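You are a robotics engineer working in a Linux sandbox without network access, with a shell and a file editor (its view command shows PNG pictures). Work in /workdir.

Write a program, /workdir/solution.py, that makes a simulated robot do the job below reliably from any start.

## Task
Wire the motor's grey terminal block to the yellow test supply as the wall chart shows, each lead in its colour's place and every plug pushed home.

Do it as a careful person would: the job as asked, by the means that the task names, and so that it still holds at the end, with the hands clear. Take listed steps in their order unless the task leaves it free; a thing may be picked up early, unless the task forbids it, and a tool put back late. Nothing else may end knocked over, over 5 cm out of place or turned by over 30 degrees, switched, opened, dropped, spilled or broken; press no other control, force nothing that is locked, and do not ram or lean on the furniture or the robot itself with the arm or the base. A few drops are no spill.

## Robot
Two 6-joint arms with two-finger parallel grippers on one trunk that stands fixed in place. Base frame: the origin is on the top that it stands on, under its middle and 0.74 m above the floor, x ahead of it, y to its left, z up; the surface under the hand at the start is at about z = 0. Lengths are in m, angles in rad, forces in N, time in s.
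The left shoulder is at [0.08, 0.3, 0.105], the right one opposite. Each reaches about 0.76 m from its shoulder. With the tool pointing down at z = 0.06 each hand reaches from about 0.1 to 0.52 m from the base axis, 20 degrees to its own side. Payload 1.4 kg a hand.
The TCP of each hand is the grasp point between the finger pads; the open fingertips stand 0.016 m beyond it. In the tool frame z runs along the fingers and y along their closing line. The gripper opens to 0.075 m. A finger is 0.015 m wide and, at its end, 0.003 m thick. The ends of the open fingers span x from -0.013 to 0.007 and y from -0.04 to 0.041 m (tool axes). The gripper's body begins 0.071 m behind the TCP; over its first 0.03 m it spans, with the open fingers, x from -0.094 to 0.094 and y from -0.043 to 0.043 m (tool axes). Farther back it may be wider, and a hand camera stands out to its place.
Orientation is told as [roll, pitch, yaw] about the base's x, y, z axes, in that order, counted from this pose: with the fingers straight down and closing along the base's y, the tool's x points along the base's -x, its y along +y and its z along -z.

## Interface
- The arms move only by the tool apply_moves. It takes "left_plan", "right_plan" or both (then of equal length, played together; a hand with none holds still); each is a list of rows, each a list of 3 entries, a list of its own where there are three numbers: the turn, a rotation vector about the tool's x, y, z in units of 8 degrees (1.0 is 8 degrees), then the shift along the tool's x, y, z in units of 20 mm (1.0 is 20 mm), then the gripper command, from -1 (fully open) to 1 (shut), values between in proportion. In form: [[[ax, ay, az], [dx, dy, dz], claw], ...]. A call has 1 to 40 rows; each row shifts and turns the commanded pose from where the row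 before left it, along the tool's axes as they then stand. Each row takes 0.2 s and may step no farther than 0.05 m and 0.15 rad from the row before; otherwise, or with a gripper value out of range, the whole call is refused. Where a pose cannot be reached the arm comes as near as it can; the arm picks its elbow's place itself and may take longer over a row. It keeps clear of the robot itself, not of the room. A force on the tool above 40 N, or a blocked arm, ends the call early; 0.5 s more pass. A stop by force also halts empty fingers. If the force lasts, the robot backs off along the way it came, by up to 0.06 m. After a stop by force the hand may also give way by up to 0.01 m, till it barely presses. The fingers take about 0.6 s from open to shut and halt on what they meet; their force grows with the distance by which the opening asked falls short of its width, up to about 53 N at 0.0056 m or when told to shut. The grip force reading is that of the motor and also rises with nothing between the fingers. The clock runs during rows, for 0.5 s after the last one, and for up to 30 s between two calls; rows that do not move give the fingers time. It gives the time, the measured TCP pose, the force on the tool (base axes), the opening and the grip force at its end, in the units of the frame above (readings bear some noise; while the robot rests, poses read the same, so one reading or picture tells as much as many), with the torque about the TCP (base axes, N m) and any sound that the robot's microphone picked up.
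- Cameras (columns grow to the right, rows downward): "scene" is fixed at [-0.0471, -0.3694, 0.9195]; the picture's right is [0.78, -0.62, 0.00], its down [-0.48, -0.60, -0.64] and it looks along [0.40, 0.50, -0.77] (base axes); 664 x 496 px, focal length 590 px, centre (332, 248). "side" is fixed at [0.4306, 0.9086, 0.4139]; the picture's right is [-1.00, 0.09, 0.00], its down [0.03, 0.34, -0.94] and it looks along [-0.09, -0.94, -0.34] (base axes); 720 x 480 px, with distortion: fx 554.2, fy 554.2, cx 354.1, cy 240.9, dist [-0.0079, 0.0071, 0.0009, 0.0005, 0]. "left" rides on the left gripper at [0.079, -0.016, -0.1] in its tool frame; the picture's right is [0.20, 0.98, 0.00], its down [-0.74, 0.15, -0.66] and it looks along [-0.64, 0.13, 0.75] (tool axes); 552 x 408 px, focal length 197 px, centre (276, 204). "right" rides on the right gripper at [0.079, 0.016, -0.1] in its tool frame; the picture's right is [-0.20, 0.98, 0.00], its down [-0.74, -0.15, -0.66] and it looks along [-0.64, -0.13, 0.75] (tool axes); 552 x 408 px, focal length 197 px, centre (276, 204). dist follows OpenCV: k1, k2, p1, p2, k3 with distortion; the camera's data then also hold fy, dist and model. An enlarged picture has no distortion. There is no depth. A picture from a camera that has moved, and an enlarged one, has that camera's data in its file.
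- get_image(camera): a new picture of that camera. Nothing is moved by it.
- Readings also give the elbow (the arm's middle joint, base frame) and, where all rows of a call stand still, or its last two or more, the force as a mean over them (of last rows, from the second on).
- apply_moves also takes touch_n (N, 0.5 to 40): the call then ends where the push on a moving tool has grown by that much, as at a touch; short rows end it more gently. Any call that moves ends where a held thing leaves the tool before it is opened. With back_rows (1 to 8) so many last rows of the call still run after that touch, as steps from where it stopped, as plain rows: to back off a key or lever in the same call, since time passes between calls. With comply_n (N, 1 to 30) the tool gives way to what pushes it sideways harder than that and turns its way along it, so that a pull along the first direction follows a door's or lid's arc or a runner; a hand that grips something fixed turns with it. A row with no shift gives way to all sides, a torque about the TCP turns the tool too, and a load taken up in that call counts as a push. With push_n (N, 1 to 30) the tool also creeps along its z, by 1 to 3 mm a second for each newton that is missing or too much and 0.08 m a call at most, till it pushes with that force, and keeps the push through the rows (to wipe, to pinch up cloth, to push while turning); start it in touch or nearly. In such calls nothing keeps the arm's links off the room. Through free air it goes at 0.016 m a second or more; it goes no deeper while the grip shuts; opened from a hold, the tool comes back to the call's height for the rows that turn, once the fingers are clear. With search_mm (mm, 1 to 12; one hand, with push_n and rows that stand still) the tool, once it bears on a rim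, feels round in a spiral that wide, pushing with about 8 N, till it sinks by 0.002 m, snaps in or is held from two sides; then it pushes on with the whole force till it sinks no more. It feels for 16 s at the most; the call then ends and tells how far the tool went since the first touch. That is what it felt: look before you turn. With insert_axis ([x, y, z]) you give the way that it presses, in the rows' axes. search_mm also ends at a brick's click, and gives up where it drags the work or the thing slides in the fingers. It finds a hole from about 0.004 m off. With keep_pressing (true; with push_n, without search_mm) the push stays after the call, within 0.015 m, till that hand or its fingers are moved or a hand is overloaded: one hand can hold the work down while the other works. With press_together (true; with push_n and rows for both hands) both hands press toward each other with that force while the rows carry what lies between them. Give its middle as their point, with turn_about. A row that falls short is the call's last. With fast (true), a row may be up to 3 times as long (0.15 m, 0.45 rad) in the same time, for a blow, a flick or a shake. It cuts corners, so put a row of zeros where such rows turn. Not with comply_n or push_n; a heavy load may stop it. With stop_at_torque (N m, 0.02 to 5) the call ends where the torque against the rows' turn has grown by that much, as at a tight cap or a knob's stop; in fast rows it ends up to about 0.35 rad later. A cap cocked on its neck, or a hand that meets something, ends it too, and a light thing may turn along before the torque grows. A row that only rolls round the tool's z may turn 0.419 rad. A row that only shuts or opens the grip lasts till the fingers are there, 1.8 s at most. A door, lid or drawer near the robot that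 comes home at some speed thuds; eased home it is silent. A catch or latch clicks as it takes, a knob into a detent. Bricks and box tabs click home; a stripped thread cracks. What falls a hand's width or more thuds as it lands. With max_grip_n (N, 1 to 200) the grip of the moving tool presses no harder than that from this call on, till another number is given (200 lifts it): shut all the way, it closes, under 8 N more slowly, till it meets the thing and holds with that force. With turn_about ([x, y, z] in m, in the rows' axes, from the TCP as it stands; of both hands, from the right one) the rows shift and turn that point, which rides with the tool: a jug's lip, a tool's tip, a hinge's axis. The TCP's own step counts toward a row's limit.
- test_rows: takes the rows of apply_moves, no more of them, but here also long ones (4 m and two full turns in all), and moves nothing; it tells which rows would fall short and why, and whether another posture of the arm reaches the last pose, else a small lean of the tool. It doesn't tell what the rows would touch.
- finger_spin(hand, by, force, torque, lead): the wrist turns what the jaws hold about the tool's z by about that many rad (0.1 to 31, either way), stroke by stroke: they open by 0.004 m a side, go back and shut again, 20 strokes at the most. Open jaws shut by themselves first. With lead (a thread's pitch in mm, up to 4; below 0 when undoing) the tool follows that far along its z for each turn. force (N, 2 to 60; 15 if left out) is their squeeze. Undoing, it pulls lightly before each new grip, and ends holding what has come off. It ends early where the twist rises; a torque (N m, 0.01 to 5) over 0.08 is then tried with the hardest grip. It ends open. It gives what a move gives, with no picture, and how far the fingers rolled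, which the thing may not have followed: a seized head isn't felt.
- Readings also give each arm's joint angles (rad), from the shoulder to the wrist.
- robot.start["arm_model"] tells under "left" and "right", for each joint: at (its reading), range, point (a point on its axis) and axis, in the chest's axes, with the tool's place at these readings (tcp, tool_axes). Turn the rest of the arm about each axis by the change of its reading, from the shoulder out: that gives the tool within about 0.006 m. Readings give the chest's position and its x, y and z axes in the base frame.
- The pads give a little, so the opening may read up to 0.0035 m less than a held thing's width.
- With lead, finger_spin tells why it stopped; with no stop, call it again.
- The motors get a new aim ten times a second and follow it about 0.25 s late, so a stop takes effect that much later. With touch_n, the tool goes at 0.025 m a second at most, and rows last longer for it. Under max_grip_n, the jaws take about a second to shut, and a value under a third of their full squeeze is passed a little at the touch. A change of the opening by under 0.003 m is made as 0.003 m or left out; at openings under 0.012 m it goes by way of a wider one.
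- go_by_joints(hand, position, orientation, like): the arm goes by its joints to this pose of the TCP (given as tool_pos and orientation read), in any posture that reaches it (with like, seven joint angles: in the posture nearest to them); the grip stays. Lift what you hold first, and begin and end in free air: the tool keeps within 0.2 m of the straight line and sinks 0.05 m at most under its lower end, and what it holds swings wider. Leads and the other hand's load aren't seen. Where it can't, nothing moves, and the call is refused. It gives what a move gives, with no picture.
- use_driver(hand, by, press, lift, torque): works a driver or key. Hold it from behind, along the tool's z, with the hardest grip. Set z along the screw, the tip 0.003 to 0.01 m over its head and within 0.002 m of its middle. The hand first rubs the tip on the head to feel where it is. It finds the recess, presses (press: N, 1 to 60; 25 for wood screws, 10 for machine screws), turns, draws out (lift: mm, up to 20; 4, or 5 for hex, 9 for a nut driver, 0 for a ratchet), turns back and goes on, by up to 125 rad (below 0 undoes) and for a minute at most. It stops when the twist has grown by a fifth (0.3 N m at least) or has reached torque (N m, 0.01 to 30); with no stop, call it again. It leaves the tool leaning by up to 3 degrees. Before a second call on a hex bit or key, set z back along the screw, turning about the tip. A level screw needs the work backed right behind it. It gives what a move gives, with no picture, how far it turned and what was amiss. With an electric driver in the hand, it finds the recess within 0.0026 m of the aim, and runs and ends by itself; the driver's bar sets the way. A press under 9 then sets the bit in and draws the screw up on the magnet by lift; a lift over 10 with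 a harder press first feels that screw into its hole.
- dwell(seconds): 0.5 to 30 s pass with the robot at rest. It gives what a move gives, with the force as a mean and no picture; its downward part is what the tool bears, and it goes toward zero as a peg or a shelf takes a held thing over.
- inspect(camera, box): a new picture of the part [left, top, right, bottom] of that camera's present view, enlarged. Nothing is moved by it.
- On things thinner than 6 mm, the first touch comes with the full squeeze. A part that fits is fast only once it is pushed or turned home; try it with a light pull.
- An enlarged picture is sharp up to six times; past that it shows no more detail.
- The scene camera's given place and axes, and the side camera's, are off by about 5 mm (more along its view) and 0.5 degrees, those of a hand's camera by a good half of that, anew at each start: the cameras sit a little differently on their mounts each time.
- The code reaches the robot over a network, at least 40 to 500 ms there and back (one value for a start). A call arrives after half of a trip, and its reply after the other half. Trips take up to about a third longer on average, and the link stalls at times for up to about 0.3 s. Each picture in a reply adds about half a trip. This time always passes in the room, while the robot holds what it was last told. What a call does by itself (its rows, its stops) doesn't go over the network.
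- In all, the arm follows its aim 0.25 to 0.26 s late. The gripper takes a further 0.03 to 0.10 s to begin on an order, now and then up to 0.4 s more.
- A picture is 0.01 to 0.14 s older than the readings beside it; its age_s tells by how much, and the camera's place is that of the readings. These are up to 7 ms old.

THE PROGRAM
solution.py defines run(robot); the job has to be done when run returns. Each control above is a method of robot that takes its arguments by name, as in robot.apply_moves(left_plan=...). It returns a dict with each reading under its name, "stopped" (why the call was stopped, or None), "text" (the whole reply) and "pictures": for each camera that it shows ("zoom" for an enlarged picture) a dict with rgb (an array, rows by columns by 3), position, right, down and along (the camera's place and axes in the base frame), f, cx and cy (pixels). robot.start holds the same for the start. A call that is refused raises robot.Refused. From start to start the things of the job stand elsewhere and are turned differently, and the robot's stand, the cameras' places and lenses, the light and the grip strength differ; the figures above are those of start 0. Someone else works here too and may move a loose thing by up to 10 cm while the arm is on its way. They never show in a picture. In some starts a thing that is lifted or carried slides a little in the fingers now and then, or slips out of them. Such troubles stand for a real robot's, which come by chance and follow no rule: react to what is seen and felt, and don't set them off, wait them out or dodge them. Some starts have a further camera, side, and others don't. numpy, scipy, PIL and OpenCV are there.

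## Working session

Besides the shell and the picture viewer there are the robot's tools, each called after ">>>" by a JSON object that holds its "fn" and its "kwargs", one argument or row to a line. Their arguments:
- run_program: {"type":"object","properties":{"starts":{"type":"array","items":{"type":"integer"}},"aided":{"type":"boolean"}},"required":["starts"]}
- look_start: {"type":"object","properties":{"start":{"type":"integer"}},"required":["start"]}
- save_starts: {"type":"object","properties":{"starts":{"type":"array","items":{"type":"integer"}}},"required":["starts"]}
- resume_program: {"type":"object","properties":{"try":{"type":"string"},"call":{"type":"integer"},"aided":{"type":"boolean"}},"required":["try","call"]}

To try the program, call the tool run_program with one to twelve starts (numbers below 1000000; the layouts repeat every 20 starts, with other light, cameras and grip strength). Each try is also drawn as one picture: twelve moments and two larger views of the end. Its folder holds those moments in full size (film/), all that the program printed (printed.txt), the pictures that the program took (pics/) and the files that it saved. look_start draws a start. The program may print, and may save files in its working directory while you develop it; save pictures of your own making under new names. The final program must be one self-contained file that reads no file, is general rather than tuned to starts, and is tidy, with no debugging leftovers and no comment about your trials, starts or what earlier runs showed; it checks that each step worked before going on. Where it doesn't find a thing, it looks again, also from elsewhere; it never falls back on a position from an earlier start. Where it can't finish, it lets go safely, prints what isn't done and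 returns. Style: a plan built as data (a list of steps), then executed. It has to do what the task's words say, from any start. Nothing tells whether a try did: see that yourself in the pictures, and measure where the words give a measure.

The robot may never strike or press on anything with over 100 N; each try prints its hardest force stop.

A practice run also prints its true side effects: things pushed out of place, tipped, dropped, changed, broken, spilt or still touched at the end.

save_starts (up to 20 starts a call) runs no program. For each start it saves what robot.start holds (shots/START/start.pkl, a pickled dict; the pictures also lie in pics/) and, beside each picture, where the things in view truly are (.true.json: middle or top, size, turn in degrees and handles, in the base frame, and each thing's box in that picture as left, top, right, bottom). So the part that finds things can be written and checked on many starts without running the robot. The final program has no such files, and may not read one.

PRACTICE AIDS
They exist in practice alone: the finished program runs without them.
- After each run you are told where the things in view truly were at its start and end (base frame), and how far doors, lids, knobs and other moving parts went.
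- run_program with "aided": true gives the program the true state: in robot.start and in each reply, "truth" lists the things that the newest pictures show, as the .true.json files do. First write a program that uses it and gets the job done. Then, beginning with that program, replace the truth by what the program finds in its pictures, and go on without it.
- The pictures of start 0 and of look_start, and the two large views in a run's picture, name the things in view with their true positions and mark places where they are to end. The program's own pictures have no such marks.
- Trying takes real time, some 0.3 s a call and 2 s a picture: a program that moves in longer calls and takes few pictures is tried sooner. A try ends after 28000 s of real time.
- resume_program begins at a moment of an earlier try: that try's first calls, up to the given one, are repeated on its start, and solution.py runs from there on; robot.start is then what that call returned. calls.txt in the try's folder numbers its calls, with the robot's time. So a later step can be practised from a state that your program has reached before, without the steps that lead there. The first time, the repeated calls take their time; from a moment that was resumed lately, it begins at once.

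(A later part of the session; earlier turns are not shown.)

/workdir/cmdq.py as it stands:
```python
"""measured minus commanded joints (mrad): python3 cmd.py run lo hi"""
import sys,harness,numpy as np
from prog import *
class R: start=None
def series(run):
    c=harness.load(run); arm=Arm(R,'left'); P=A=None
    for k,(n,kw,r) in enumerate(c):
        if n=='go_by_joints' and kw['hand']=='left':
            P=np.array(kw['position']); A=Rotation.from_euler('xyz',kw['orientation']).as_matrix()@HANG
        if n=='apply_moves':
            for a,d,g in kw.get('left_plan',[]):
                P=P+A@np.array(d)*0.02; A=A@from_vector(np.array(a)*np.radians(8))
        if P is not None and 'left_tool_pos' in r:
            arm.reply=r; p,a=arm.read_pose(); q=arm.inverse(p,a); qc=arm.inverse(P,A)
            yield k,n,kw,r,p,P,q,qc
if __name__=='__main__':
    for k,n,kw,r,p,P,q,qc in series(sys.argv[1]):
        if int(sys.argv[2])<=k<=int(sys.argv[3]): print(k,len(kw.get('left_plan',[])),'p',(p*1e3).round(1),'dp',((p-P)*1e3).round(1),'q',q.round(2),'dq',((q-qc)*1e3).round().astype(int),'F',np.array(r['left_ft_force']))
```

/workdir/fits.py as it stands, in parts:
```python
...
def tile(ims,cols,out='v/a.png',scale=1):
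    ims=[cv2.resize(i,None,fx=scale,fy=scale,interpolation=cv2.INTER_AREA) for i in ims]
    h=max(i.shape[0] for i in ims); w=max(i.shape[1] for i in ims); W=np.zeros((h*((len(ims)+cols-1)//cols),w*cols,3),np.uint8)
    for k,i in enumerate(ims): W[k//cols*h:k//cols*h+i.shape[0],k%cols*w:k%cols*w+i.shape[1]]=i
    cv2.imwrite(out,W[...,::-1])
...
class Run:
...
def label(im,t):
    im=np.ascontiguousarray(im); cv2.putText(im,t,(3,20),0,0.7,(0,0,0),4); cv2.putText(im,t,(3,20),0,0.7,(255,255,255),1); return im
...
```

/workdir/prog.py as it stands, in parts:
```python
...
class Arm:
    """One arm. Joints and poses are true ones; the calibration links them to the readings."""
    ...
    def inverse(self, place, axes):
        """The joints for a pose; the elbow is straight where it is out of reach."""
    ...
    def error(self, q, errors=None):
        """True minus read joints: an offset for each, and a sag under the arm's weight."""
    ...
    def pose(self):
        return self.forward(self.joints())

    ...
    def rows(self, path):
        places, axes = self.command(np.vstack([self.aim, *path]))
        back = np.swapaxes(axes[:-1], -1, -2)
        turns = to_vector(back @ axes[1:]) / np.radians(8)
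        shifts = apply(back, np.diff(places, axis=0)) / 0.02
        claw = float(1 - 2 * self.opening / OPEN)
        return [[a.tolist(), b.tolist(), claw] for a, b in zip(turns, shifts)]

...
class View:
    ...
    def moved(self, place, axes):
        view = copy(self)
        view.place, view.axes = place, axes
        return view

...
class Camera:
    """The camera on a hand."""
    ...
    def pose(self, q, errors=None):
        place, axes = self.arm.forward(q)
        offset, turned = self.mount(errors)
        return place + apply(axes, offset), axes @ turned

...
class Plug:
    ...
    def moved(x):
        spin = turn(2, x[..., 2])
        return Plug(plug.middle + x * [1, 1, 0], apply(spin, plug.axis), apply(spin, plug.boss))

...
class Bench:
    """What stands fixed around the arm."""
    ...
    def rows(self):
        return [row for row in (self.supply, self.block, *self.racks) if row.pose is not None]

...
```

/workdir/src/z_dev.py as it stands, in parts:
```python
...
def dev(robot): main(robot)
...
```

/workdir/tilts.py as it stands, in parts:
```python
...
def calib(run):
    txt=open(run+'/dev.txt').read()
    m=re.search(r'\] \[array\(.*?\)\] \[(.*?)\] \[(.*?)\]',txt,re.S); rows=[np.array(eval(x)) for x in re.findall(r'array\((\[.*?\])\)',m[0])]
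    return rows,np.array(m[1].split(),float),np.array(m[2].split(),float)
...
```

View /workdir/start0/pics/000_scene.png

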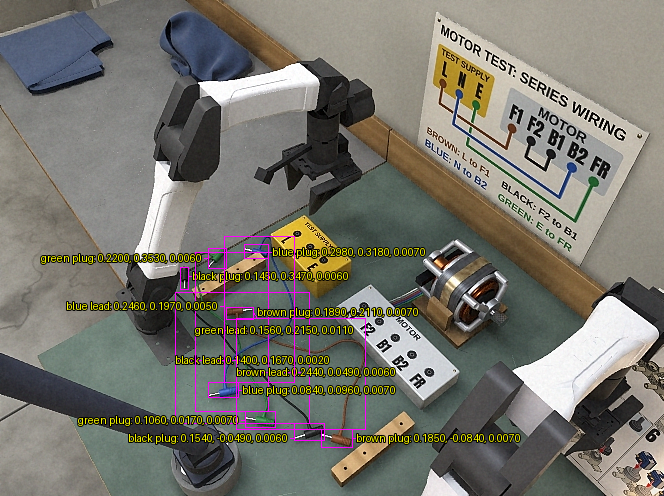

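```bash
cd /workdir; cat harness.py; cat summ.py; cat ed.py; ls runs | tail -20; ls runs/021_start30
```

```text
"""dev only: log every call, replay logs"""
import pickle, time, glob, json, os, sys, traceback
import numpy as np
np.set_printoptions(precision=4,suppress=True,linewidth=170)
class Logged:
    def __init__(s,robot):
        s._r=robot; s.start=robot.start; s.Refused=robot.Refused; s._f=open('calls.pkl','wb'); s.n=0; s.t=robot.start['t']; s.truth={}
        s.txt=open('dev.txt','w'); pickle.dump(('start',{},robot.start),s._f); s.pics=0; s.last=robot.start; s.wall={}; s.t0=time.time()
    def say(s,*a): print('[%d t%.0f p%d]'%(s.n,s.t,s.pics),*a,file=s.txt,flush=True)
    def __getattr__(s,name):
        def call(**kw):
            s.n+=1
            t0=time.time()
            try: r=getattr(s._r,name)(**kw); s.wall[name]=s.wall.get(name,0)+time.time()-t0
            except s.Refused as e:
                s.say('REFUSED',name,e); raise
            s.t=r.get('t',s.t); slim=dict(r); s.last=r
            if r.get('pictures'):
                slim['pictures']={k:{a:b for a,b in v.items() if a!='rgb'} for k,v in r['pictures'].items()}; s.pics+=1
            pickle.dump((name,kw,slim),s._f); s._f.flush()
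            extra=[l for l in r.get('text','').split('\n') if l and not l.startswith(('stops so far','t:','left_','right_','chest','left joints','right joints'))]
            if extra and name!='inspect': s.say('  !',name,extra)
            return r
        return call
def load(run):
    out=[]
    with open(run+'/calls.pkl','rb') as f:
        while True:
            try: out.append(pickle.load(f))
            except EOFError: return out
def pic_files(run,calls):
    fs=sorted(glob.glob(run+'/pics/*_zoom.png'),key=lambda p:int(os.path.basename(p).split('_')[0]))
    n=sum(c[0]=='inspect' for c in calls)
    return fs[len(fs)-n:]
class Replay:
    class Refused(Exception): pass
    def __init__(s,run):
        s.calls=load(run); s.start=s.calls[0][2]; s.n=0; s.files=pic_files(run,s.calls); s.pics=0; s.t=0
    def say(s,*a): print('[%d t%.0f p%d]'%(s.n,s.t,s.pics),*a)
    def __getattr__(s,name):
        def call(**kw):
            import cv2
            s.n+=1; nm,k,r=s.calls[s.n]; assert nm==name,(s.n,nm,name)
            if name=='inspect':
                r=dict(r); r['pictures']={'zoom':dict(r['pictures']['zoom'],rgb=cv2.imread(s.files[s.pics])[...,::-1].copy())}; s.pics+=1
            s.t=r.get('t',s.t); s.last=r
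            return r
        return call
def brief(v):
    n=type(v).__name__
    if n=='Plug':
        if v.boss is None: return 'Held(a%.1f rear%s tip%s)'%(np.degrees(np.arctan2(v.axis[0],v.axis[2])),(v.along(0)*1e3).round(1),(v.tip()*1e3).round(1))
        return 'Plug(%s ax%s boss%s)'%((v.middle*1e3).round(0),v.axis.round(2),v.boss.round(1))
    if n=='Grasp': return 'Grasp(c%.2f o%.3f t%.0f)'%(v.cost,v.opening,np.degrees(v.tilt))
    if n=='Find': return 'Find(%s %s%s)'%(brief(v.plug),brief(v.grasp),' CROSSED'*int(v.crossed))
    if n=='View': return 'V%s'%getattr(v,'no','')
    if isinstance(v,(tuple,list)): return '('+' '.join(brief(x) for x in v[:5])+')'
    if isinstance(v,np.ndarray): return str(v.round(4)) if v.size<=6 else '.'
    if isinstance(v,float): return '%.4g'%v
    if isinstance(v,dict): return '.'
    return str(v)
def trace(G,robot):
    """log calls of the program's main functions; keep what the fits saw in fits.pkl"""
    depth=[0]; fits=open('fits.pkl','wb') if isinstance(robot,Logged) else None
    def wrap(owner,name,method,enter=False):
        get=owner.get if isinstance(owner,dict) else lambda n:getattr(owner,n,None)
        f=get(name)
        if f is None: return
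        def g(*a,**k):
            b=a[1:] if method else a
            quiet=name=='fit_plug' and len(a[0])<2
            if enter: robot.say(' '*depth[0]+'>',name,brief(b))
            depth[0]+=1
            try: r=f(*a,**k)
            except G['Trouble'] as e:
                if not getattr(e,'told',0): robot.say(' '*depth[0]+'TROUBLE in',name,e); e.told=1
                raise
            finally: depth[0]-=1
            if quiet: return r
            extra=''
            if name in('trim','nod'): extra='at %s'%((a[0].place_of(a[1])-(a[2] if name=='trim' else [0,0,a[2]]))*1e3).round(1); b=()
            if name=='press': extra='tip %s F %s'%(((a[0].arm.place_of(a[0].held.tip())-a[1])*1e3).round(1),a[0].arm.reading('ft_force')); b=a[3:]
            if name=='settle': extra='bias %s off %s'%((a[0].bias*1e3).round(),((a[0].aim-a[1])*1e3).round()); b=()
            if name=='loosen': extra=a[0].arm.reading('gripper_force')
            if name=='plan_pivot': r0=r; extra='at %s in %s'%(r[1][:2].round(2),r[2][:2].round()); robot.say(' '*depth[0]+name,extra); return r
            if not enter or r is not None and name!='survey': robot.say(' '*depth[0]+name,'' if enter else brief(b),'->',brief(r),extra)
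            if name=='survey': robot.say({c:(np.array(v)[:4,:2]*1e3).round().astype(int).tolist() if v else [] for c,v in a[0].guesses.items()})
            if name=='insert': robot.say('DONE',b[0])
            if name=='find_racks': robot.say([x.pose for x in a[0].bench.rows()],a[0].arm.errors,a[0].camera.errors)
            if fits and name in('fit_plug','refit_plug','fit_held','fit_socket'):
                vs=a[0] if isinstance(a[0],list) else [a[0]]
                r0=r[0] if name=='fit_socket' else (r[0].middle,r[0].axis,r[0].boss)
                pickle.dump((name,[(v.no,v.place,v.axes) for v in vs],r0,r[1]),fits); fits.flush()
            return r
        if isinstance(owner,dict): owner[name]=g
        else: setattr(owner,name,g)
    take=G['Camera'].take
    def take2(s,box):
        v=take(s,box); v.no=robot.pics-1; return v
    G['Camera'].take=take2
    for n in('fit_plug','refit_plug','fit_held','fit_socket','fit_standing'): wrap(G,n,False)
    for n in('trim','nod','settle'): wrap(G['Arm'],n,True)
    for n in('press','close_on','loosen','plan_pivot'): wrap(G['Wirer'],n,True)
    for n in('find_row','calibrate','find_racks','survey','examine','pick','pivot','turn_upright','insert','fetch','plan_pinch','lay_down','check','sweep','recover','wire','peck'): wrap(G['Wirer'],n,True,True)
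"""compact story of a run: python3 summ.py 021_start30"""
import sys,re
for run in sys.argv[1:]:
    print('==',run); line=''
    for l in open('runs/%s/dev.txt'%run):
        m=re.match(r'\[(\d+) t(\d+) p(\d+)\] +(.*)',l)
        if not m: continue
        k,t,p,s=m.groups()
        if s.startswith('> wire'): print(line); line='[%s t%s p%s] %s:'%(k,t,p,s[8:-1])
        elif s.startswith('> survey'): line+=' S'
        elif s.startswith('> examine'): line+=' e'
        elif s.startswith('> pick'):
            m=re.search(r'Plug\(\[(.*?)\] ax\[(.*?)\].*Grasp\((.*?)\)( CROSSED)?',s); line+=' PICK@%s(%s %s%s)'%(k,','.join(m[1].replace('.','').split()),m[3],' X' if m[4] else '')
        elif s.startswith('> fetch'):
            m=re.search(r'Plug\(\[(.*?)\]',s); line+=' FETCH@%s(%s)'%(k,','.join(m[1].replace('.','').split()) if m else '')
        elif s.startswith('close_on'): line+=' w%.1f'%(1e3*float(s.split('->')[1]))
        elif s.startswith('fit_held'):
            m=re.search(r'Held\(a(\S+).*\) (\S+)\)',s); line+=' %.0f'%float(m[1])+('?' if float(m[2])<.5 else '')
        elif s.startswith('> pivot'): line+=' P%.0f'%(57.3*float(s[9:-1]))
        elif s.startswith('loosen'): line+='g%.0f'%float(s.split()[-1])
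        elif s.startswith('> insert'): line+=' INS@%s'%k
        elif s.startswith('> peck'): line+=' *'
        elif s.startswith('> sweep'): line+=' SWEEP'
        elif s.startswith('> check'): line+=' CHECK'
        elif s.startswith('DONE'): line+=' DONE'
        elif s.startswith('TROUBLE'): line+=' !!@%s %s;'%(k,s[11:][:70])
        elif s.startswith('REFUSED'): line+=' !!@%s %s;'%(k,s[:70])
    print(line)
def sub(f,a,b):
    f='/workdir/src/'+f; s=open(f).read(); assert s.count(a)==1,(f,a,s.count(a)); open(f,'w').write(s.replace(a,b))
def between(f,a,b,new):
    f='/workdir/src/'+f; s=open(f).read(); i=s.index(a); j=s.index(b,i) if b else len(s); open(f,'w').write(s[:i]+new+s[j:])
016_start25
016_start26
016_start27
016_start28
016_start29
017_start21
017_start25
018_start21
018_start25
019_start1
020_start20
020_start21
020_start22
020_start25
021_start30
021_start31
021_start32
021_start33
021_start34
021_start35
calls.pkl
calls.txt
dev.txt
film
film.png
fits.pkl
pics
printed.txt
solution.py
```

```bash
cd /workdir; python3 summ.py 021_start3{0,1,2,3,4,5} | cut -c1-260; cat nog.py
```

```text
== 021_start30
 S
[95 t155 p48] brown L: e e PICK@109(191,-104,42 c0.11 o0.026 t7) w12.1 8 INS@123 8 8 8 * 8 * DONE
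[176 t259 p68] brown F1: S e PICK@214(172,94,6 c2.19 o0.026 t-82) w12.1 -84 P16g9 11 INS@247 11 11 11 * 11 * 11 * 11 * SWEEP 11 11 11 * 11 * 12 * DONE
[419 t524 p128] green E: e e PICK@442(175,269,6 c2.86 o0.026 t-82) w13.4 -66? P16g9 21 INS@475 21 21 21 * 21 * DONE
[530 t666 p153] green FR: S e FETCH@566(240,-114,11) w0.0 !!@586 fetch the cord is not between the fingers;
[589 t744 p177] green FR: S e FETCH@625(240,-114,11) w0.0 !!@641 fetch the cord is not between the fingers;
[644 t819 p201] green FR: S e FETCH@680(240,-114,11) w2.0
[709 t917 p228] blue N: e PICK@716(235,386,6 c0.38 o0.026 t90) w12.1 87 P16g10 19 INS@748 20 20 20 * 19 * !!@807 peck the plug does not snap home;
[813 t1045 p246] blue N: S e e FETCH@856(212,158,6) w0.0 !!@875 fetch the cord is not between the fingers;
[878 t1141 p273] blue N: S e e FETCH@921(184,114,6) w0.0 !!@937 fetch the cord is not between the fingers;
[940 t1230 p300] blue B2: S e e FETCH@983(212,158,6) w2.2
[1007 t1335 p327] blue B2: S e e FETCH@1050(180,133,16) w2.6
[1074 t1424 p354] blue B2: S e e e FETCH@1133(224,70,17) w2.2
[1156 t1546 p388] black B1: e e S e e FETCH@1213(276,288,6) w0.0 !!@1231 fetch the cord is not between the fingers;
[1234 t1652 p421] black B1: S e e FETCH@1277(345,298,6) w2.6
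[1301 t1749 p448] black B1: S e e PICK@1344(255,212,6 c1.35 o0.021 t-68 X) w11.9 -68 P16g9 15 INS@1379 15 15 15 * 15 * 14 * DONE
[1473 t1949 p491] black F2: S e PICK@1509(301,67,13 c3.45 o0.021 t-22 X) w11.7 -38 P16g9 24 INS@1546 25 25 25 * 26 * DONE
== 021_start31
 S
[74 t131 p38] brown L: e e S e e FETCH@128(128,428,6) w2.7
[159 t295 p72] brown L: S e e PICK@199(122,515,6 c2.88 o0.021 t90 X) w11.7 88 P32g10 32 INS@237 32 32 32 * 32 * DONE
[299 t507 p109] brown F1: S e FETCH@332(157,479,6) w2.4
[355 t614 p131] brown F1: S e PICK@388(176,577,6 c0.74 o0.026 t90) w12.0 90 P16g10 21 INS@419 22 21 21 * 21 * !!@475 peck the plug does not snap home;
[481 t804 p164] brown F1: S e PICK@514(343,439,6 c1.68 o0.026 t-60) w12.0 -59 P16g9 13 INS@549 13 13 13 * 12 * DONE
[604 t982 p198] green E: e PICK@611(76,526,6 c0.34 o0.026 t90) w12.0 91 P20g10 25 INS@648 25 25 25 * 25 * DONE
[697 t1115 p215] green FR: S e PICK@730(104,458,6 c0.34 o0.026 t90) w12.0 87 P16g10 22 INS@765 22 22 22 * 22 * DONE
[826 t1303 p249] blue N: e PICK@833(320,315,6 c0.34 o0.026 t90) w12.3 86 P24g10 28 INS@866 29 29 29 * 29 * 29 * !!@945 peck the plug does not snap home;
[951 t1491 p271] blue N: S e PICK@984(181,495,6 c0.77 o0.026 t-75) w12.0 -76 P16g10 15 INS@1016 15 15 15 * 16 * 14 * 15 * SWEEP 15 15 15 * 16 * 15 * DONE
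[1199 t1827 p328] blue B2: S e FETCH@1232(358,328,6) w0.0 !!@1252 fetch the cord is not between the fingers;
[1255 t1926 p350] blue B2: S FETCH@1281() w0.9 !!@1299 fetch the cord is not between the fingers;
== 021_start32
 S
[83 t149 p42] brown L: e e PICK@97(272,-164,6 c1.49 o0.026 t-90) w12.0 -90 P16g10 17 INS@134 17 17 17 * 17 * DONE
[201 t317 p63] brown F1: S e PICK@234(216,251,6 c0.34 o0.026 t90 X) w11.9 95 P16g10 18 INS@268 19 19 19 * 19 * DONE
[327 t494 p97] green E: e PICK@334(219,425,6 c0.34 o0.026 t90) w11.9 90 P16g9 17 INS@368 17 18 17 * 17 * 17 * DONE
[447 t654 p119] green FR: S e FETCH@480(337,33,12) w2.5
[503 t754 p141] green FR: S e PICK@536(263,-8,11 c0.31 o0.026 t68) w12.0 57 P32g10 33 INS@570 33 33 33 * 32 * 33 * !!@652 peck the plug does not snap home;
[658 t971 p178] green FR: S e PICK@691(281,7,6 c0.35 o0.026 t90) w11.9 91 P32g9 35 INS@726 35 35 35 * 35 * DONE
[783 t1155 p212] blue N: e PICK@790(126,225,6 c0.35 o0.026 t90) w11.9 90 P16g9 18 INS@825 17 18 18 * 18 * DONE
[888 t1296 p230] blue B2: S e PICK@921(154,108,6 c0.34 o0.026 t90) w12.1 90 P28g9 28 INS@953 28 28 28 * DONE
[988 t1449 p260] black B1: e e S e e FETCH@1051() w2.4
[1077 t1619 p295] black B1: S e PICK@1110(246,118,6 c1.26 o0.026 t-60) w11.7 -62 P16g10 12 INS@1142 13 13 13 * 13 * 13 * 13 * SWEEP 13 13 13 * 13 * DONE
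[1302 t1921 p348] black F2: S e FETCH@1335() w0.6 !!@1360 fetch the cord is not between the fingers;
== 021_start33
 S
[74 t119 p38] brown L: e PICK@81(57,121,6 c1.01 o0.026 t90) w11.8 89 P16g10 20 INS@114 22 22 22 * 22 * DONE
[167 t231 p56] brown F1: S e FETCH@200(149,329,6) w1.2
[226 t323 p78] brown F1: S e FETCH@259(201,276,11) w2.5
[297 t442 p106] brown F1: S e PICK@330(261,333,6 c0.86 o0.026 t90) w11.8 89 P16g10 20 INS@363 21 21 21 * 21 * 21 * 21 * SWEEP 21 21 21 * 21 * 20 * 21 * !!@552 insert the pin does not find the socket;
[558 t725 p168] green E: e e PICK@572(340,-37,6 c0.55 o0.026 t98) w11.8 96 P16g9 17 INS@606 17 17 17 * 16 * !!@664 peck the plug does not snap home;
[670 t871 p189] green E: S e e PICK@710(226,254,23 c1.89 o0.026 t-75) w11.8 -71 P16g9 20 INS@744 20 20 20 * DONE
[781 t1014 p222] green FR: S e FETCH@814(147,298,6) w2.8
[852 t1132 p250] green FR: S e FETCH@885(263,183,6) w2.8
[913 t1226 p272] green FR: S e FETCH@946(256,232,6) w2.8
[969 t1309 p294] blue N: e PICK@976(324,135,6 c0.55 o0.026 t98) w12.1 98 P16 !!@991 pivot the hand is held back;
[997 t1358 p299] blue N: S e e PICK@1037(229,120,6 c0.35 o0.026 t90) w11.8 86 P16 !!@1051 pivot the hand is held back;
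[1057 t1448 p323] blue N: S e PICK@1090(279,72,6 c0.38 o0.026 t90) w12.1 90 P16 !!@1105 pivot the hand is held back;
[1111 t1528 p344] blue B2: S e e PICK@1151(260,117,6 c0.44 o0.026 t90) w12.1 89 P20 !!@1167 pivot the hand is held back;
[1173 t1620 p368] blue B2: S e e PICK@1213(251,96,6 c0.38 o0.026 t90) w11.8 89 P20 !!@1229 pivot the hand is held back;
[1235 t1713 p392] blue B2: S e e PICK@1275(259,116,6 c0.52 o0.026 t90) w12.1 90 P20 !!@1290 pivot the hand is held back;
[1296 t1805 p416] black B1: e PICK@1303(180,99,6 c0.34 o0.026 t90) w11.8 86 P16g10 22 INS@1338 23 23 22 * 23 * DONE
[1394 t1929 p434] black F2: S e PICK@1427(221,362,6 c2.52 o0.026 t-90) w12.1 -92 P16g10 15 INS@1461 15 15 15 * 15 * DONE
== 021_start34
 S
[80 t139 p42] brown L: e e PICK@94(153,131,13 c0.56 o0.026 t-75) w12.0 -73 P16g9 17 INS@126 17 17 17 * 17 * DONE
[181 t294 p63] brown F1: S e PICK@220(173,254,6 c0.79 o0.026 t60) w12.0 56 P16g9 22 INS@253 22 22 22 * 22 * DONE
[306 t480 p101] green E: e PICK@313(249,11,6 c0.39 o0.026 t82) w12.2 79 P16g9 19 INS@344 20 20 20 * 20 * DONE
[394 t610 p118] green FR: S e PICK@433(269,398,6 c3.75 o0.021 t-90) w0.0 !!@447 pick the plug is not between the fingers;
[450 t701 p142] green FR: S e FETCH@489(270,420,6) w2.5
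[512 t807 p168] green FR: S e PICK@551(301,209,6 c3.02 o0.021 t60 X) w13.5 !!@566 pick the plug is not between the fingers;
[569 t894 p192] blue N: e e PICK@583(384,-161,6 c1.56 o0.026 t-60) w11.8 -59 P16g9 13 INS@616 12 12 12 * 12 * DONE
[665 t1038 p212] blue B2: S e PICK@704(383,181,14 c1.44 o0.026 t68) w11.6 44 P32g9 62 P32g8 36 INS@756 36 36 36 * DONE
[797 t1237 p247] black B1: e PICK@804(120,-31,6 c0.44 o0.026 t90) w11.8 86 P24g9 24 INS@842 23 23 23 * 23 * 24 * 23 * SWEEP 23 22 23 * 23 * 22 * 22 * !!@1028 insert the pin does not find the socket;
[1034 t1551 p293] black B1: S e PICK@1073(326,88,6 c0.35 o0.026 t90) w12.0 91 P24g9 28 INS@1108 28 29 29 * 29 * 30 * 27 * SWEEP 28 28 29 * 29 * 30 * 29 * !!@1311 insert the pin does not find the socket;
[1317 t1927 p359] black B1: S e e PICK@1363(290,141,6 c0.77 o0.026 t-75) w12.0 -76 P16g8 15 INS@1394 15 15 15 * 15 * 15 * 15 * SWEEP 14 15 15 * DONE
== 021_start35
 S
[89 t149 p46] brown L: e e PICK@103(285,83,6 c0.35 o0.026 t90) w12.2 86 P16g8 21 INS@136 20 21 21 * !!@157 peck the plug does not snap home;
[163 t269 p62] brown L: S e e PICK@209(259,311,12 c0.42 o0.026 t-68) w12.2 -69 P16g9 16 INS@242 16 16 16 * !!@264 peck the plug does not snap home;
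[270 t435 p98] brown L: S e PICK@309(333,320,9 c0.58 o0.026 t-45) w11.8 -38 P16g8 17 INS@341 17 17 17 * !!@368 peck the plug does not snap home;
[374 t588 p132] brown F1: S e e PICK@420(300,324,6 c0.72 o0.026 t98) w12.2 96 P16g8 18 INS@451 19 19 19 * DONE
[484 t754 p169] green E: e PICK@491(123,117,6 c0.34 o0.026 t90) w12.2 92 P16g8 19 INS@523 19 19 19 * 18 * 18 * 19 * SWEEP 19 19 19 * 18 * 19 * DONE
[684 t1011 p211] green FR: S e PICK@723(176,70,6 c1.48 o0.026 t-82 X) w12.2 -84 P16g9 12 INS@758 11 11 11 * 11 * DONE
[815 t1196 p249] blue N: e e PICK@829(122,70,6 c0.76 o0.026 t105) w11.8 101 P16g8 17 INS@862 17 17 17 * 17 * 17 * 17 * SWEEP 17 17 17 * 16 * 17 * 17 * !!@1059 insert the pin does not find the socket;
[1065 t1507 p297] blue N: S e PICK@1104(245,352,6 c0.34 o0.026 t90) w12.2 90 P16g9 14 INS@1138 16 15 16 * 15 * 15 * 15 * SWEEP 15 16 15 * 15 * DONE
[1286 t1794 p354] blue B2: S e FETCH@1325(135,249,6) w2.6
[1354 t1901 p380] blue B2: S e FETCH@1393(237,280,6) w2.6
"""last views of examines that ended in fetch"""
import sys,re
from fits import *
ims=[]
for run in sys.argv[1:]:
    R=Run('runs/'+run); L=open('runs/'+run+'/dev.txt').read().split('\n'); cand=[]
    for i,l in enumerate(L):
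        m=re.search(r'p(\d+)\] +examine +-> Find\((Plug\(.*?\)) (\S+)',l)
        if m: cand.append((int(m[1])-1,m[2],m[3]))
        if '> wire' in l: cand=[]
        if '> fetch' in l and 'Plug' in l:
            no,_,g=[c for c in cand if c[1] in l][-1]
            f=[f for f in R.fits if f[0]=='fit_plug' and f[1][-1][0]==no][0]
            v=max((R.view(*x) for x in f[1]),key=lambda v:unit(v.place-f[2][0])[2]); p=Plug(*f[2]); im=v.rgb.copy(); dots(im,v,[p.along(0),p.tip(),p.outlet()])
            ims.append(label(im[44:364,116:436],'%s %d %s'%(run[-2:],v.no,g[:5])))
n=len(ims); sc=min(1,(1800*1100/(n*320*320))**.5); tile(ims,int(1800/(320*sc)),scale=sc)
```

```bash
cd /workdir; cat fits.py; python3 nog.py 021_start3{0,1,2,3,4,5}
```

```text
"""draw logged fits: python3 fits.py run kinds [from to]"""
import sys,pickle,harness,cv2,numpy as np
from solution import *
def tile(ims,cols,out='v/a.png',scale=1):
    ims=[cv2.resize(i,None,fx=scale,fy=scale,interpolation=cv2.INTER_AREA) for i in ims]
    h=max(i.shape[0] for i in ims); w=max(i.shape[1] for i in ims); W=np.zeros((h*((len(ims)+cols-1)//cols),w*cols,3),np.uint8)
    for k,i in enumerate(ims): W[k//cols*h:k//cols*h+i.shape[0],k%cols*w:k%cols*w+i.shape[1]]=i
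    cv2.imwrite(out,W[...,::-1])
def dots(im,v,P,c=(255,0,255)):
    for u in v.project(np.atleast_2d(P)): cv2.circle(im,tuple(int(np.clip(x,-999,2000)*8) for x in u),9,c,-1,cv2.LINE_AA,3)
def draw(v,p):
    im=v.rgb.copy()
    for e in (flanks(v.place,p.along(0),p.along(BODY_LENGTH),BODY_RADIUS,9),cap(v.place,p.along(0),-p.axis,BODY_RADIUS,7),cap(v.place,p.along(BODY_LENGTH),p.axis,BODY_RADIUS,7),flanks(v.place,p.along(.039),p.along(.046),PIN_RADIUS,3),cap(v.place,p.tip(),p.axis,TIP_RADIUS,3)): dots(im,v,e[0])
    if p.boss is not None: dots(im,v,p.outlet())
    return im
class Run:
    def __init__(s,run):
        s.calls=harness.load(run); s.files=harness.pic_files(run,s.calls); s.pics=[c[2]['pictures']['zoom'] for c in s.calls if c[0]=='inspect']; s.fits=[]
        with open(run+'/fits.pkl','rb') as f:
            while 1:
                try: s.fits.append(pickle.load(f))
                except EOFError: break
    def view(s,no,place=None,axes=None):
        v=View(dict(s.pics[no],rgb=cv2.imread(s.files[no])[...,::-1].copy())); v.no=no
        return v if place is None else v.moved(place,axes)
def label(im,t):
    im=np.ascontiguousarray(im); cv2.putText(im,t,(3,20),0,0.7,(0,0,0),4); cv2.putText(im,t,(3,20),0,0.7,(255,255,255),1); return im
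if __name__=='__main__':
    ims=[]; lo,hi=(int(sys.argv[3]),int(sys.argv[4])) if len(sys.argv)>3 else (0,9999)
    for run in sys.argv[1].split(','):
      R=Run(run)
      if sys.argv[2]=='pics': ims+=[label(R.view(k).rgb,str(k)) for k in range(lo,min(hi+1,len(R.pics)))]
      for name,vs,r,q in R.fits:
        if name in sys.argv[2].split(',') and lo<=vs[-1][0]<=hi:
            v=R.view(*vs[-1])
            if name=='fit_socket': im=v.rgb.copy(); dots(im,v,r+DISC_RADIUS*level(np.arange(16)*np.pi/8))
            else: im=draw(v,Plug(*r))
            ims.append(label(im[:,110:-110],'%d %.2f'%(v.no,q)))
    n=len(ims); w=ims[0].shape[1]; sc=min(1,(1800*1100/(n*w*408))**.5); tile(ims,int(1800/(w*sc)),scale=sc)
```

View /workdir/v/a.png

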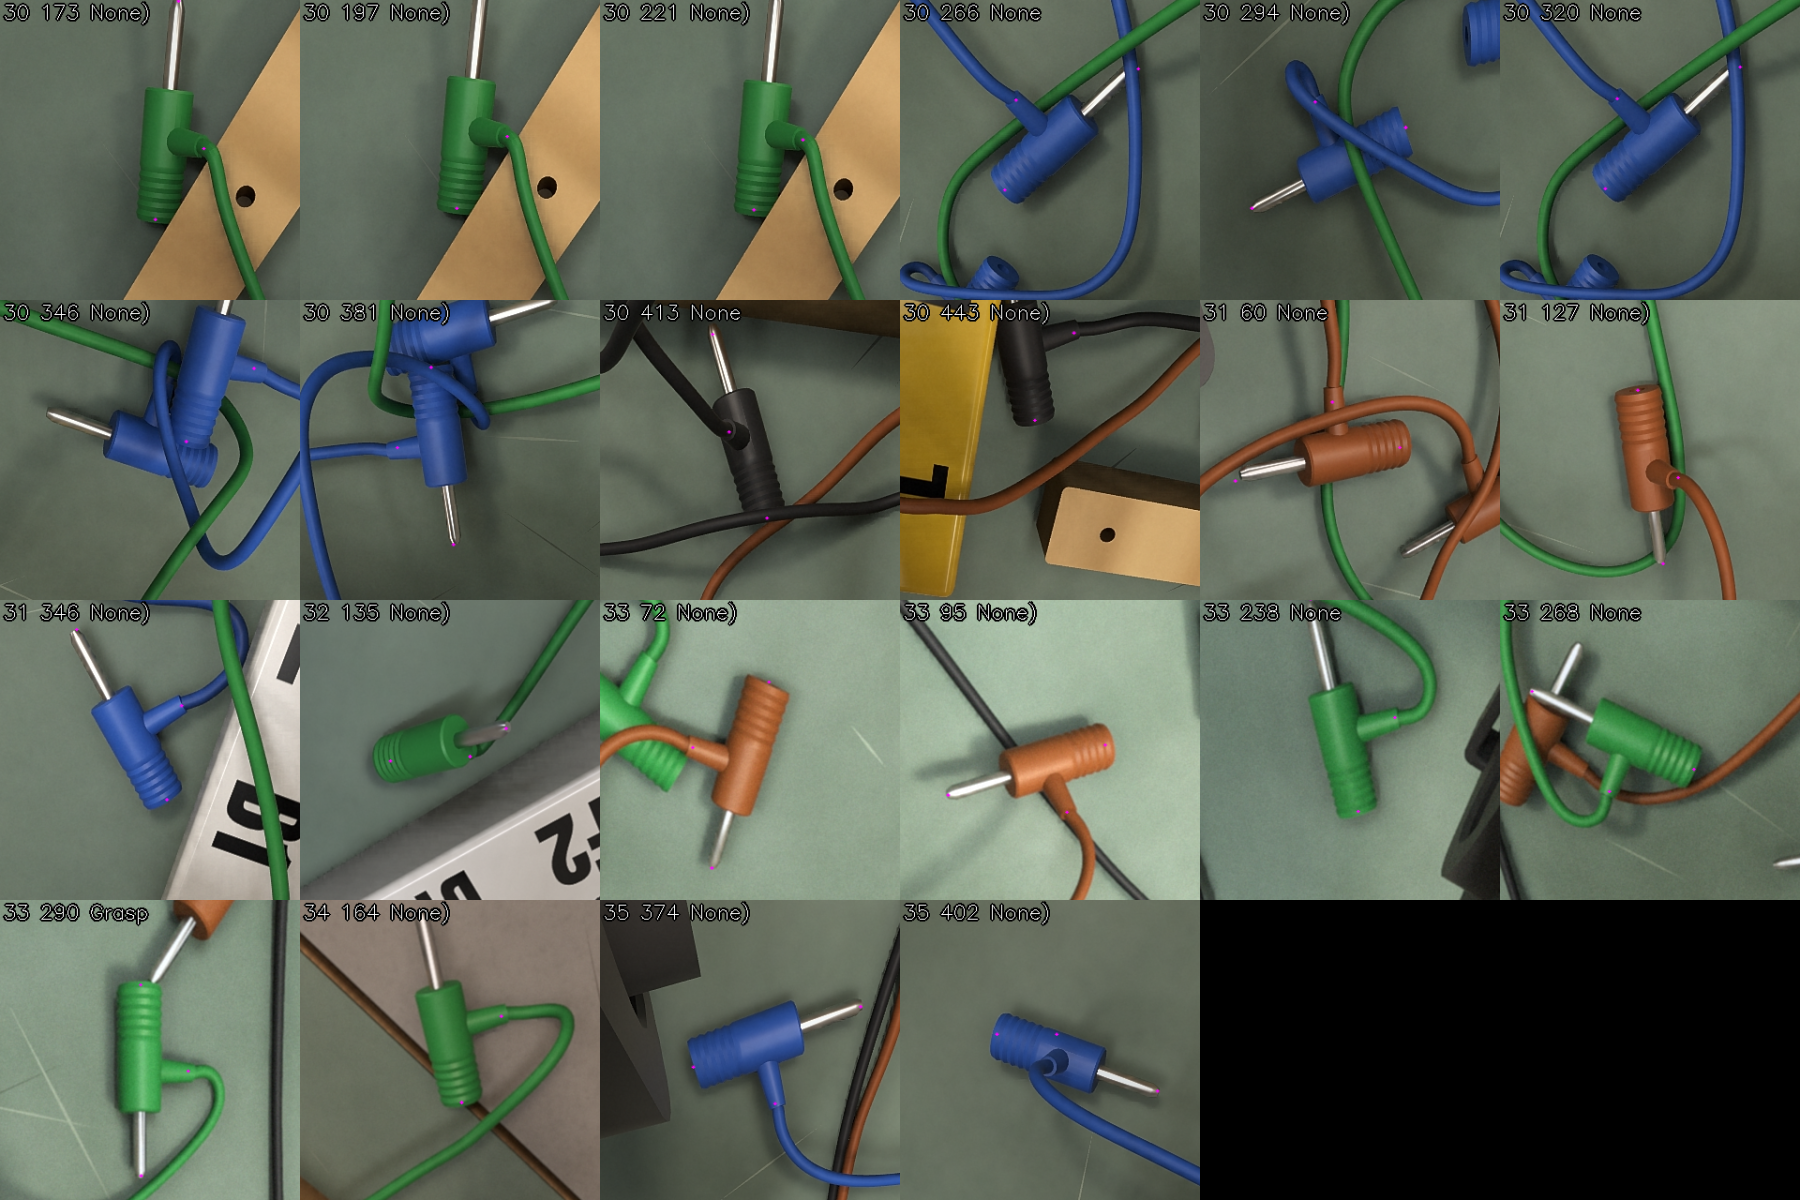

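```bash
cd /workdir; cat t21.py; cat mock.py; cat rp.py; cat pinch.py; cat g.sh
```

```text
from mock import *
from collections import Counter
import sys,traceback
np.set_printoptions(precision=3,suppress=True,linewidth=170)
rng=np.random.default_rng(int(sys.argv[1])); N=int(sys.argv[2]); res=Counter()
for i in range(N):
    run=['020_start20','020_start21','020_start22','020_start25'][i%4]
    w=make(run); arm=w.arm; b=w.bench
    while True:
        p=b.middle()+np.r_[rng.uniform(-.2,.13),rng.uniform(-.32,.3),BODY_RADIUS]
        if b.space(p)>0.02: break
    h=rng.uniform(0,2*np.pi); plug=Plug(p,level(h),level(h+rng.choice([-1,1])*np.pi/2))
    name=SOCKETS[rng.integers(8)]; stage='look'
    try:
        arm.grip(0); sights=[]
        for angle in heading(p-arm.base)+np.arange(3)*2*np.pi/3:
            s=w.look_at(p,0.2,unit(0.4*level(angle)-UP),unlike=sights)
            if s is not None: sights.append(s)
        if len(sights)<2: raise Trouble('too few views')
        g=w.plan_grasp(plug,np.zeros((0,3)))
        if not g: res['no grasp']+=1; continue
        stage='reach'; w.reach_for(g); stage='close'; w.close_on(g.joints)
        w.colour,w.cord_side='blue',np.sign(plug.boss@arm.forward(g.joints)[1][:,1]); w.take_hold(held_plug(np.array([g.tilt+rng.normal()*.05,0,0,HOLD,0])))
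        stage='rise'; w.rise(.09)
        w.see_held=lambda *a,**k:True
        stage='pivot'; w.turn_upright(name)
        w.take_hold(held_plug(np.array([tilt_of(w.held)+rng.normal()*.15,0,0,HOLD,0]))); stage='pivot2'; w.turn_upright(name)
        stage='hover'; w.hover(b.socket(name))
        stage='sweep'; w.sweep(b.socket(name))
        stage='lay'; w.rise(.12); w.lay_down()
        res['ok']+=1
    except (Trouble,Mock.Refused) as e:
        res[stage+': '+str(e)]+=1; fr=[f.name for f in traceback.extract_tb(e.__traceback__)][1:]
        print(i,run[-2:],stage,e,'p',p[:2],'r%.2f'%np.linalg.norm((p-arm.base)[:2]),name,'tilt',w.held and round(np.degrees(tilt_of(w.held))),'q',arm.aim,'/'.join(fr))
print(res)
"""kinematic stand-in for the robot, for the planning parts"""
import harness,pickle,numpy as np
from prog import *
class Mock:
    class Refused(Exception): pass
    def __init__(s,start):
        s.start=start; s.P=np.array(start['left_tool_pos']); s.A=Rotation.from_euler('xyz',start['left_orientation']).as_matrix()@HANG; s.t=0; s.n=0; s.w=0.012
    def reply(s):
        s.n+=1
        return dict(t=s.t,left_tool_pos=s.P,left_orientation=Rotation.from_matrix(s.A@HANG).as_euler('xyz'),stopped=None,text='',left_grip_width=s.w,left_gripper_force=9)
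    def go_by_joints(s,hand,position,orientation,**k):
        s.P=np.array(position); s.A=Rotation.from_euler('xyz',orientation).as_matrix()@HANG; return s.reply()
    def apply_moves(s,left_plan,**k):
        for a,d,g in left_plan:
            if np.linalg.norm(d)*0.02>0.05 or np.linalg.norm(a)*np.radians(8)>0.15: raise s.Refused('row too long')
        for a,d,g in left_plan:
            s.P=s.P+s.A@np.array(d)*0.02; s.A=s.A@from_vector(np.array(a)*np.radians(8)); s.t+=.2
        s.t+=.7
        return s.reply()
def make(run,shift=(0,0)):
    st=pickle.load(open('runs/%s/state.pkl'%run,'rb')); start=pickle.load(open('runs/%s/calls.pkl'%run,'rb'))[2]
    w=Wirer(Mock(start),'left'); b=w.bench; rows=[p+np.r_[shift,0,0] for p in st['rows']]
    b.supply.pose,b.block.pose=rows[:2]
    for p in rows[2:4]:
        r=Row(4,RACK_PITCH,RACK_TOP,RACK_HOLE); r.pose=p; r.proven=True; b.racks.append(r)
    w.leads={c:np.zeros((0,3)) for c in COLOURS}; w.white=st['white']
    return w
"""replay a run offline with the current code until the calls diverge"""
import sys, harness, solution as S, traceback
r=harness.Replay(sys.argv[1]); first=int(sys.argv[2]) if len(sys.argv)>2 else 0
say=r.say; r.say=lambda *a: say(*a) if r.n>=first else None
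harness.trace(vars(S),r)
try: S.dev(r)
except Exception: print(traceback.format_exc()[-600:])
"""cord pinches: the last plan_pinch views with the fingers' ends drawn"""
import sys,re
from fits import *
from tilts import calib,series,R as RR
np.set_printoptions(precision=1,suppress=True,linewidth=170)
ims=[]
for run in sys.argv[2:]:
    R=Run('runs/'+run); L=open('runs/'+run+'/dev.txt').read().split('\n'); rows,err,cam=calib('runs/'+run)
    class Rb: start=R.calls[0][2]
    arm=Arm(Rb,'left'); arm.errors=err; C=Camera(arm); C.errors=cam
    S={k:(q,r) for k,n,kw,r,p,P,q,qc in series('runs/'+run)}
    def view(no):
        v=R.view(no); axes=v.axes@C.nominal[1].T; rd=arm.inverse(v.place-axes@C.nominal[0],axes); return v.moved(*C.pose(rd+arm.error(rd)))
    for i,l in enumerate(L):
        m=re.match(r'\[(\d+) t\d+ p(\d+)\] +close_on \(\[(.*)\]\) -> (\S+)',l)
        if m and float(m[4])<.006 and any('plan_pinch' in x for x in L[i-8:i]):
            k,no,w=int(m[1]),int(m[2])-1,float(m[4])*1e3; qg=np.array(m[3].split(),float); pl,ax=arm.forward(qg); goal=pl+ax@PAD
            q,r=S[k-1]; pl,ax=arm.forward(q+arm.error(q)); pad=pl+ax@PAD; low=(pl+np.array([[-.005,0,.016],[.007,0,.016]])@ax.T)[:,2].min()
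            print(run[-2:],k,no,'w%.1f'%w,'goal',goal*1e3,'off',(pad-goal)*1e3,'low %.1f'%(low*1e3),'F',r['left_ft_force'],'z',ax[:,2].round(2))
            if w<float(sys.argv[1]):
              for n in (no-2,no-1,no):
                v=view(n); im=v.rgb.copy(); dots(im,v,pl+stack(*grid((-.005,.001,.007),(-.01,.01),.016))@ax.T); dots(im,v,pad,(255,255,0)); ims.append(label(im[54:354,126:426],'%s %d w%.1f'%(run[-2:],n,w)))
n=len(ims); tile(ims,9,scale=.67)
#!/bin/bash
# g.sh run [pattern]
grep -E "${2:-TROUBLE|DONE|> wire|> pick|> fetch|close_on|> pivot|> peck|!|Error|REFUSED}" runs/$1/dev.txt | grep -v "\['stops so far[^']*'\]" | sed -e "s/'stops so far[^']*', //" -e 's/  */ /g' | cut -c1-${3:-150}
```

```bash
cd /workdir; cat tilts.py | head -30; cat > cov.py <<'EOF'
"""cord over socket detection on the hover views"""
import sys,re
from fits import *
from tilts import calib
out=[]
for run in sys.argv[1:]:
    R=Run('runs/'+run); L=open('runs/'+run+'/dev.txt').read().split('\n'); rows,err,cam=calib('runs/'+run)
    F={f[1][-1][0]:f for f in R.fits if f[0]=='fit_socket'}
    # white from block views
    class Rb: start=R.calls[0][2]
    arm=Arm(Rb,'left'); arm.errors=err; C=Camera(arm); C.errors=cam; b=Bench(arm); b.supply.pose,b.block.pose=rows[:2]
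    def view(no):
        v=R.view(no); axes=v.axes@C.nominal[1].T; rd=arm.inverse(v.place-axes@C.nominal[0],axes); return v.moved(*C.pose(rd+arm.error(rd)))
    white=b.white([view(k) for k in range(3,14)])
    pickle.dump(dict(rows=rows,err=err,cam=cam,white=white),open('runs/%s/state.pkl'%run,'wb'))
    last=None; cur=None
    for l in L:
        m=re.match(r'\[(\d+) t\d+ p(\d+)\] +(.*)',l)
        if not m: continue
        s=m[3]
        if s.startswith('> wire'): col=s[8:-1]
        if s.startswith(('> insert','> sweep')): cur=dict(run=run,col=col,pecks=0,no=None,ok=False); out.append(cur)
        if s.startswith('fit_socket') and cur and cur['pecks']==0: cur['no']=int(m[2])-1; cur['f']=F[cur['no']]; cur['v']=R.view(*cur['f'][1][-1]); cur['white']=white
        if s.startswith('> peck'): cur['pecks']+=1
        if s.startswith('DONE'): cur['ok']=True
pickle.dump([c for c in out if c['no']],open('cov.pkl','wb'))
ims=[label(c['v'].rgb[30:378,100:450].copy(),'%s %s %d%s q%.2f'%(c['run'][-2:],c['col'],c['pecks'],'+' if c['ok'] else '-',c['f'][3])) for c in out if c['no']]
print(len(ims)); tile(ims,10,scale=.52)
EOF
python3 cov.py 021_start3{0,1,2,3,4,5}
```

```text
import sys,re,pickle,numpy as np,harness
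from cmdq import *
np.set_printoptions(precision=1,suppress=True,linewidth=170)
def calib(run):
    txt=open(run+'/dev.txt').read()
    m=re.search(r'\] \[array\(.*?\)\] \[(.*?)\] \[(.*?)\]',txt,re.S); rows=[np.array(eval(x)) for x in re.findall(r'array\((\[.*?\])\)',m[0])]
    return rows,np.array(m[1].split(),float),np.array(m[2].split(),float)
if __name__=='__main__':
  for run in sys.argv[1:]:
    run='runs/'+run; rows,err,_=calib(run); arm=Arm(R,'left'); arm.errors=err
    S={k:q for k,n,kw,r,p,P,q,qc in series(run)}; cur=[]
    for l in open(run+'/dev.txt'):
        m=re.match(r'\[(\d+) .*press \((\S+)\) -> (\w+) tip \[ *(\S+) +(\S+) +([-\d.]+) *\] F \[(.*)\]',l)
        if m: cur.append((int(m[1]),float(m[2]),float(m[6]),m[3]=='True',eval(m[7]))); continue
        if 'heard' in l: continue
        if cur and min(c[2] for c in cur)<-9 and len(cur)>5:
            def T(k):
                q=S[k]; pl,ax=arm.forward(q+arm.error(q)); a=ax@axis; y=ax[:,1]*[1,1,0]; y=unit(y); x=np.cross(y,-UP)
                return np.degrees([a@x,a@y])
            snap=[c for c in cur if c[3]]; i=min(2,max(0,cur.index(snap[0])-1)) if snap else 2
            print(run[-2:],'%-2s'%name,'a%2.0f skew %4.1f'%(np.degrees(np.arctan2(axis[0],axis[2])),np.degrees(axis[1])),'snap %4s'%(snap[0][1] if snap else '--'),'land',T(cur[0][0]-2),'8N',T(cur[0][0]),'16N',T(cur[i][0]),'z%.0f'%cur[i][2],'rest',T(cur[-1][0]))
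        cur=[]
        m=re.search(r'> insert \((\w+)',l)
        if m: name=m[1]
        m=re.search(r'Held\(a\S+ rear\[(.*?)\] tip\[(.*?)\]',l)
        if m: axis=unit(np.array(m[2].split(),float)-np.array(m[1].split(),float))
53
```

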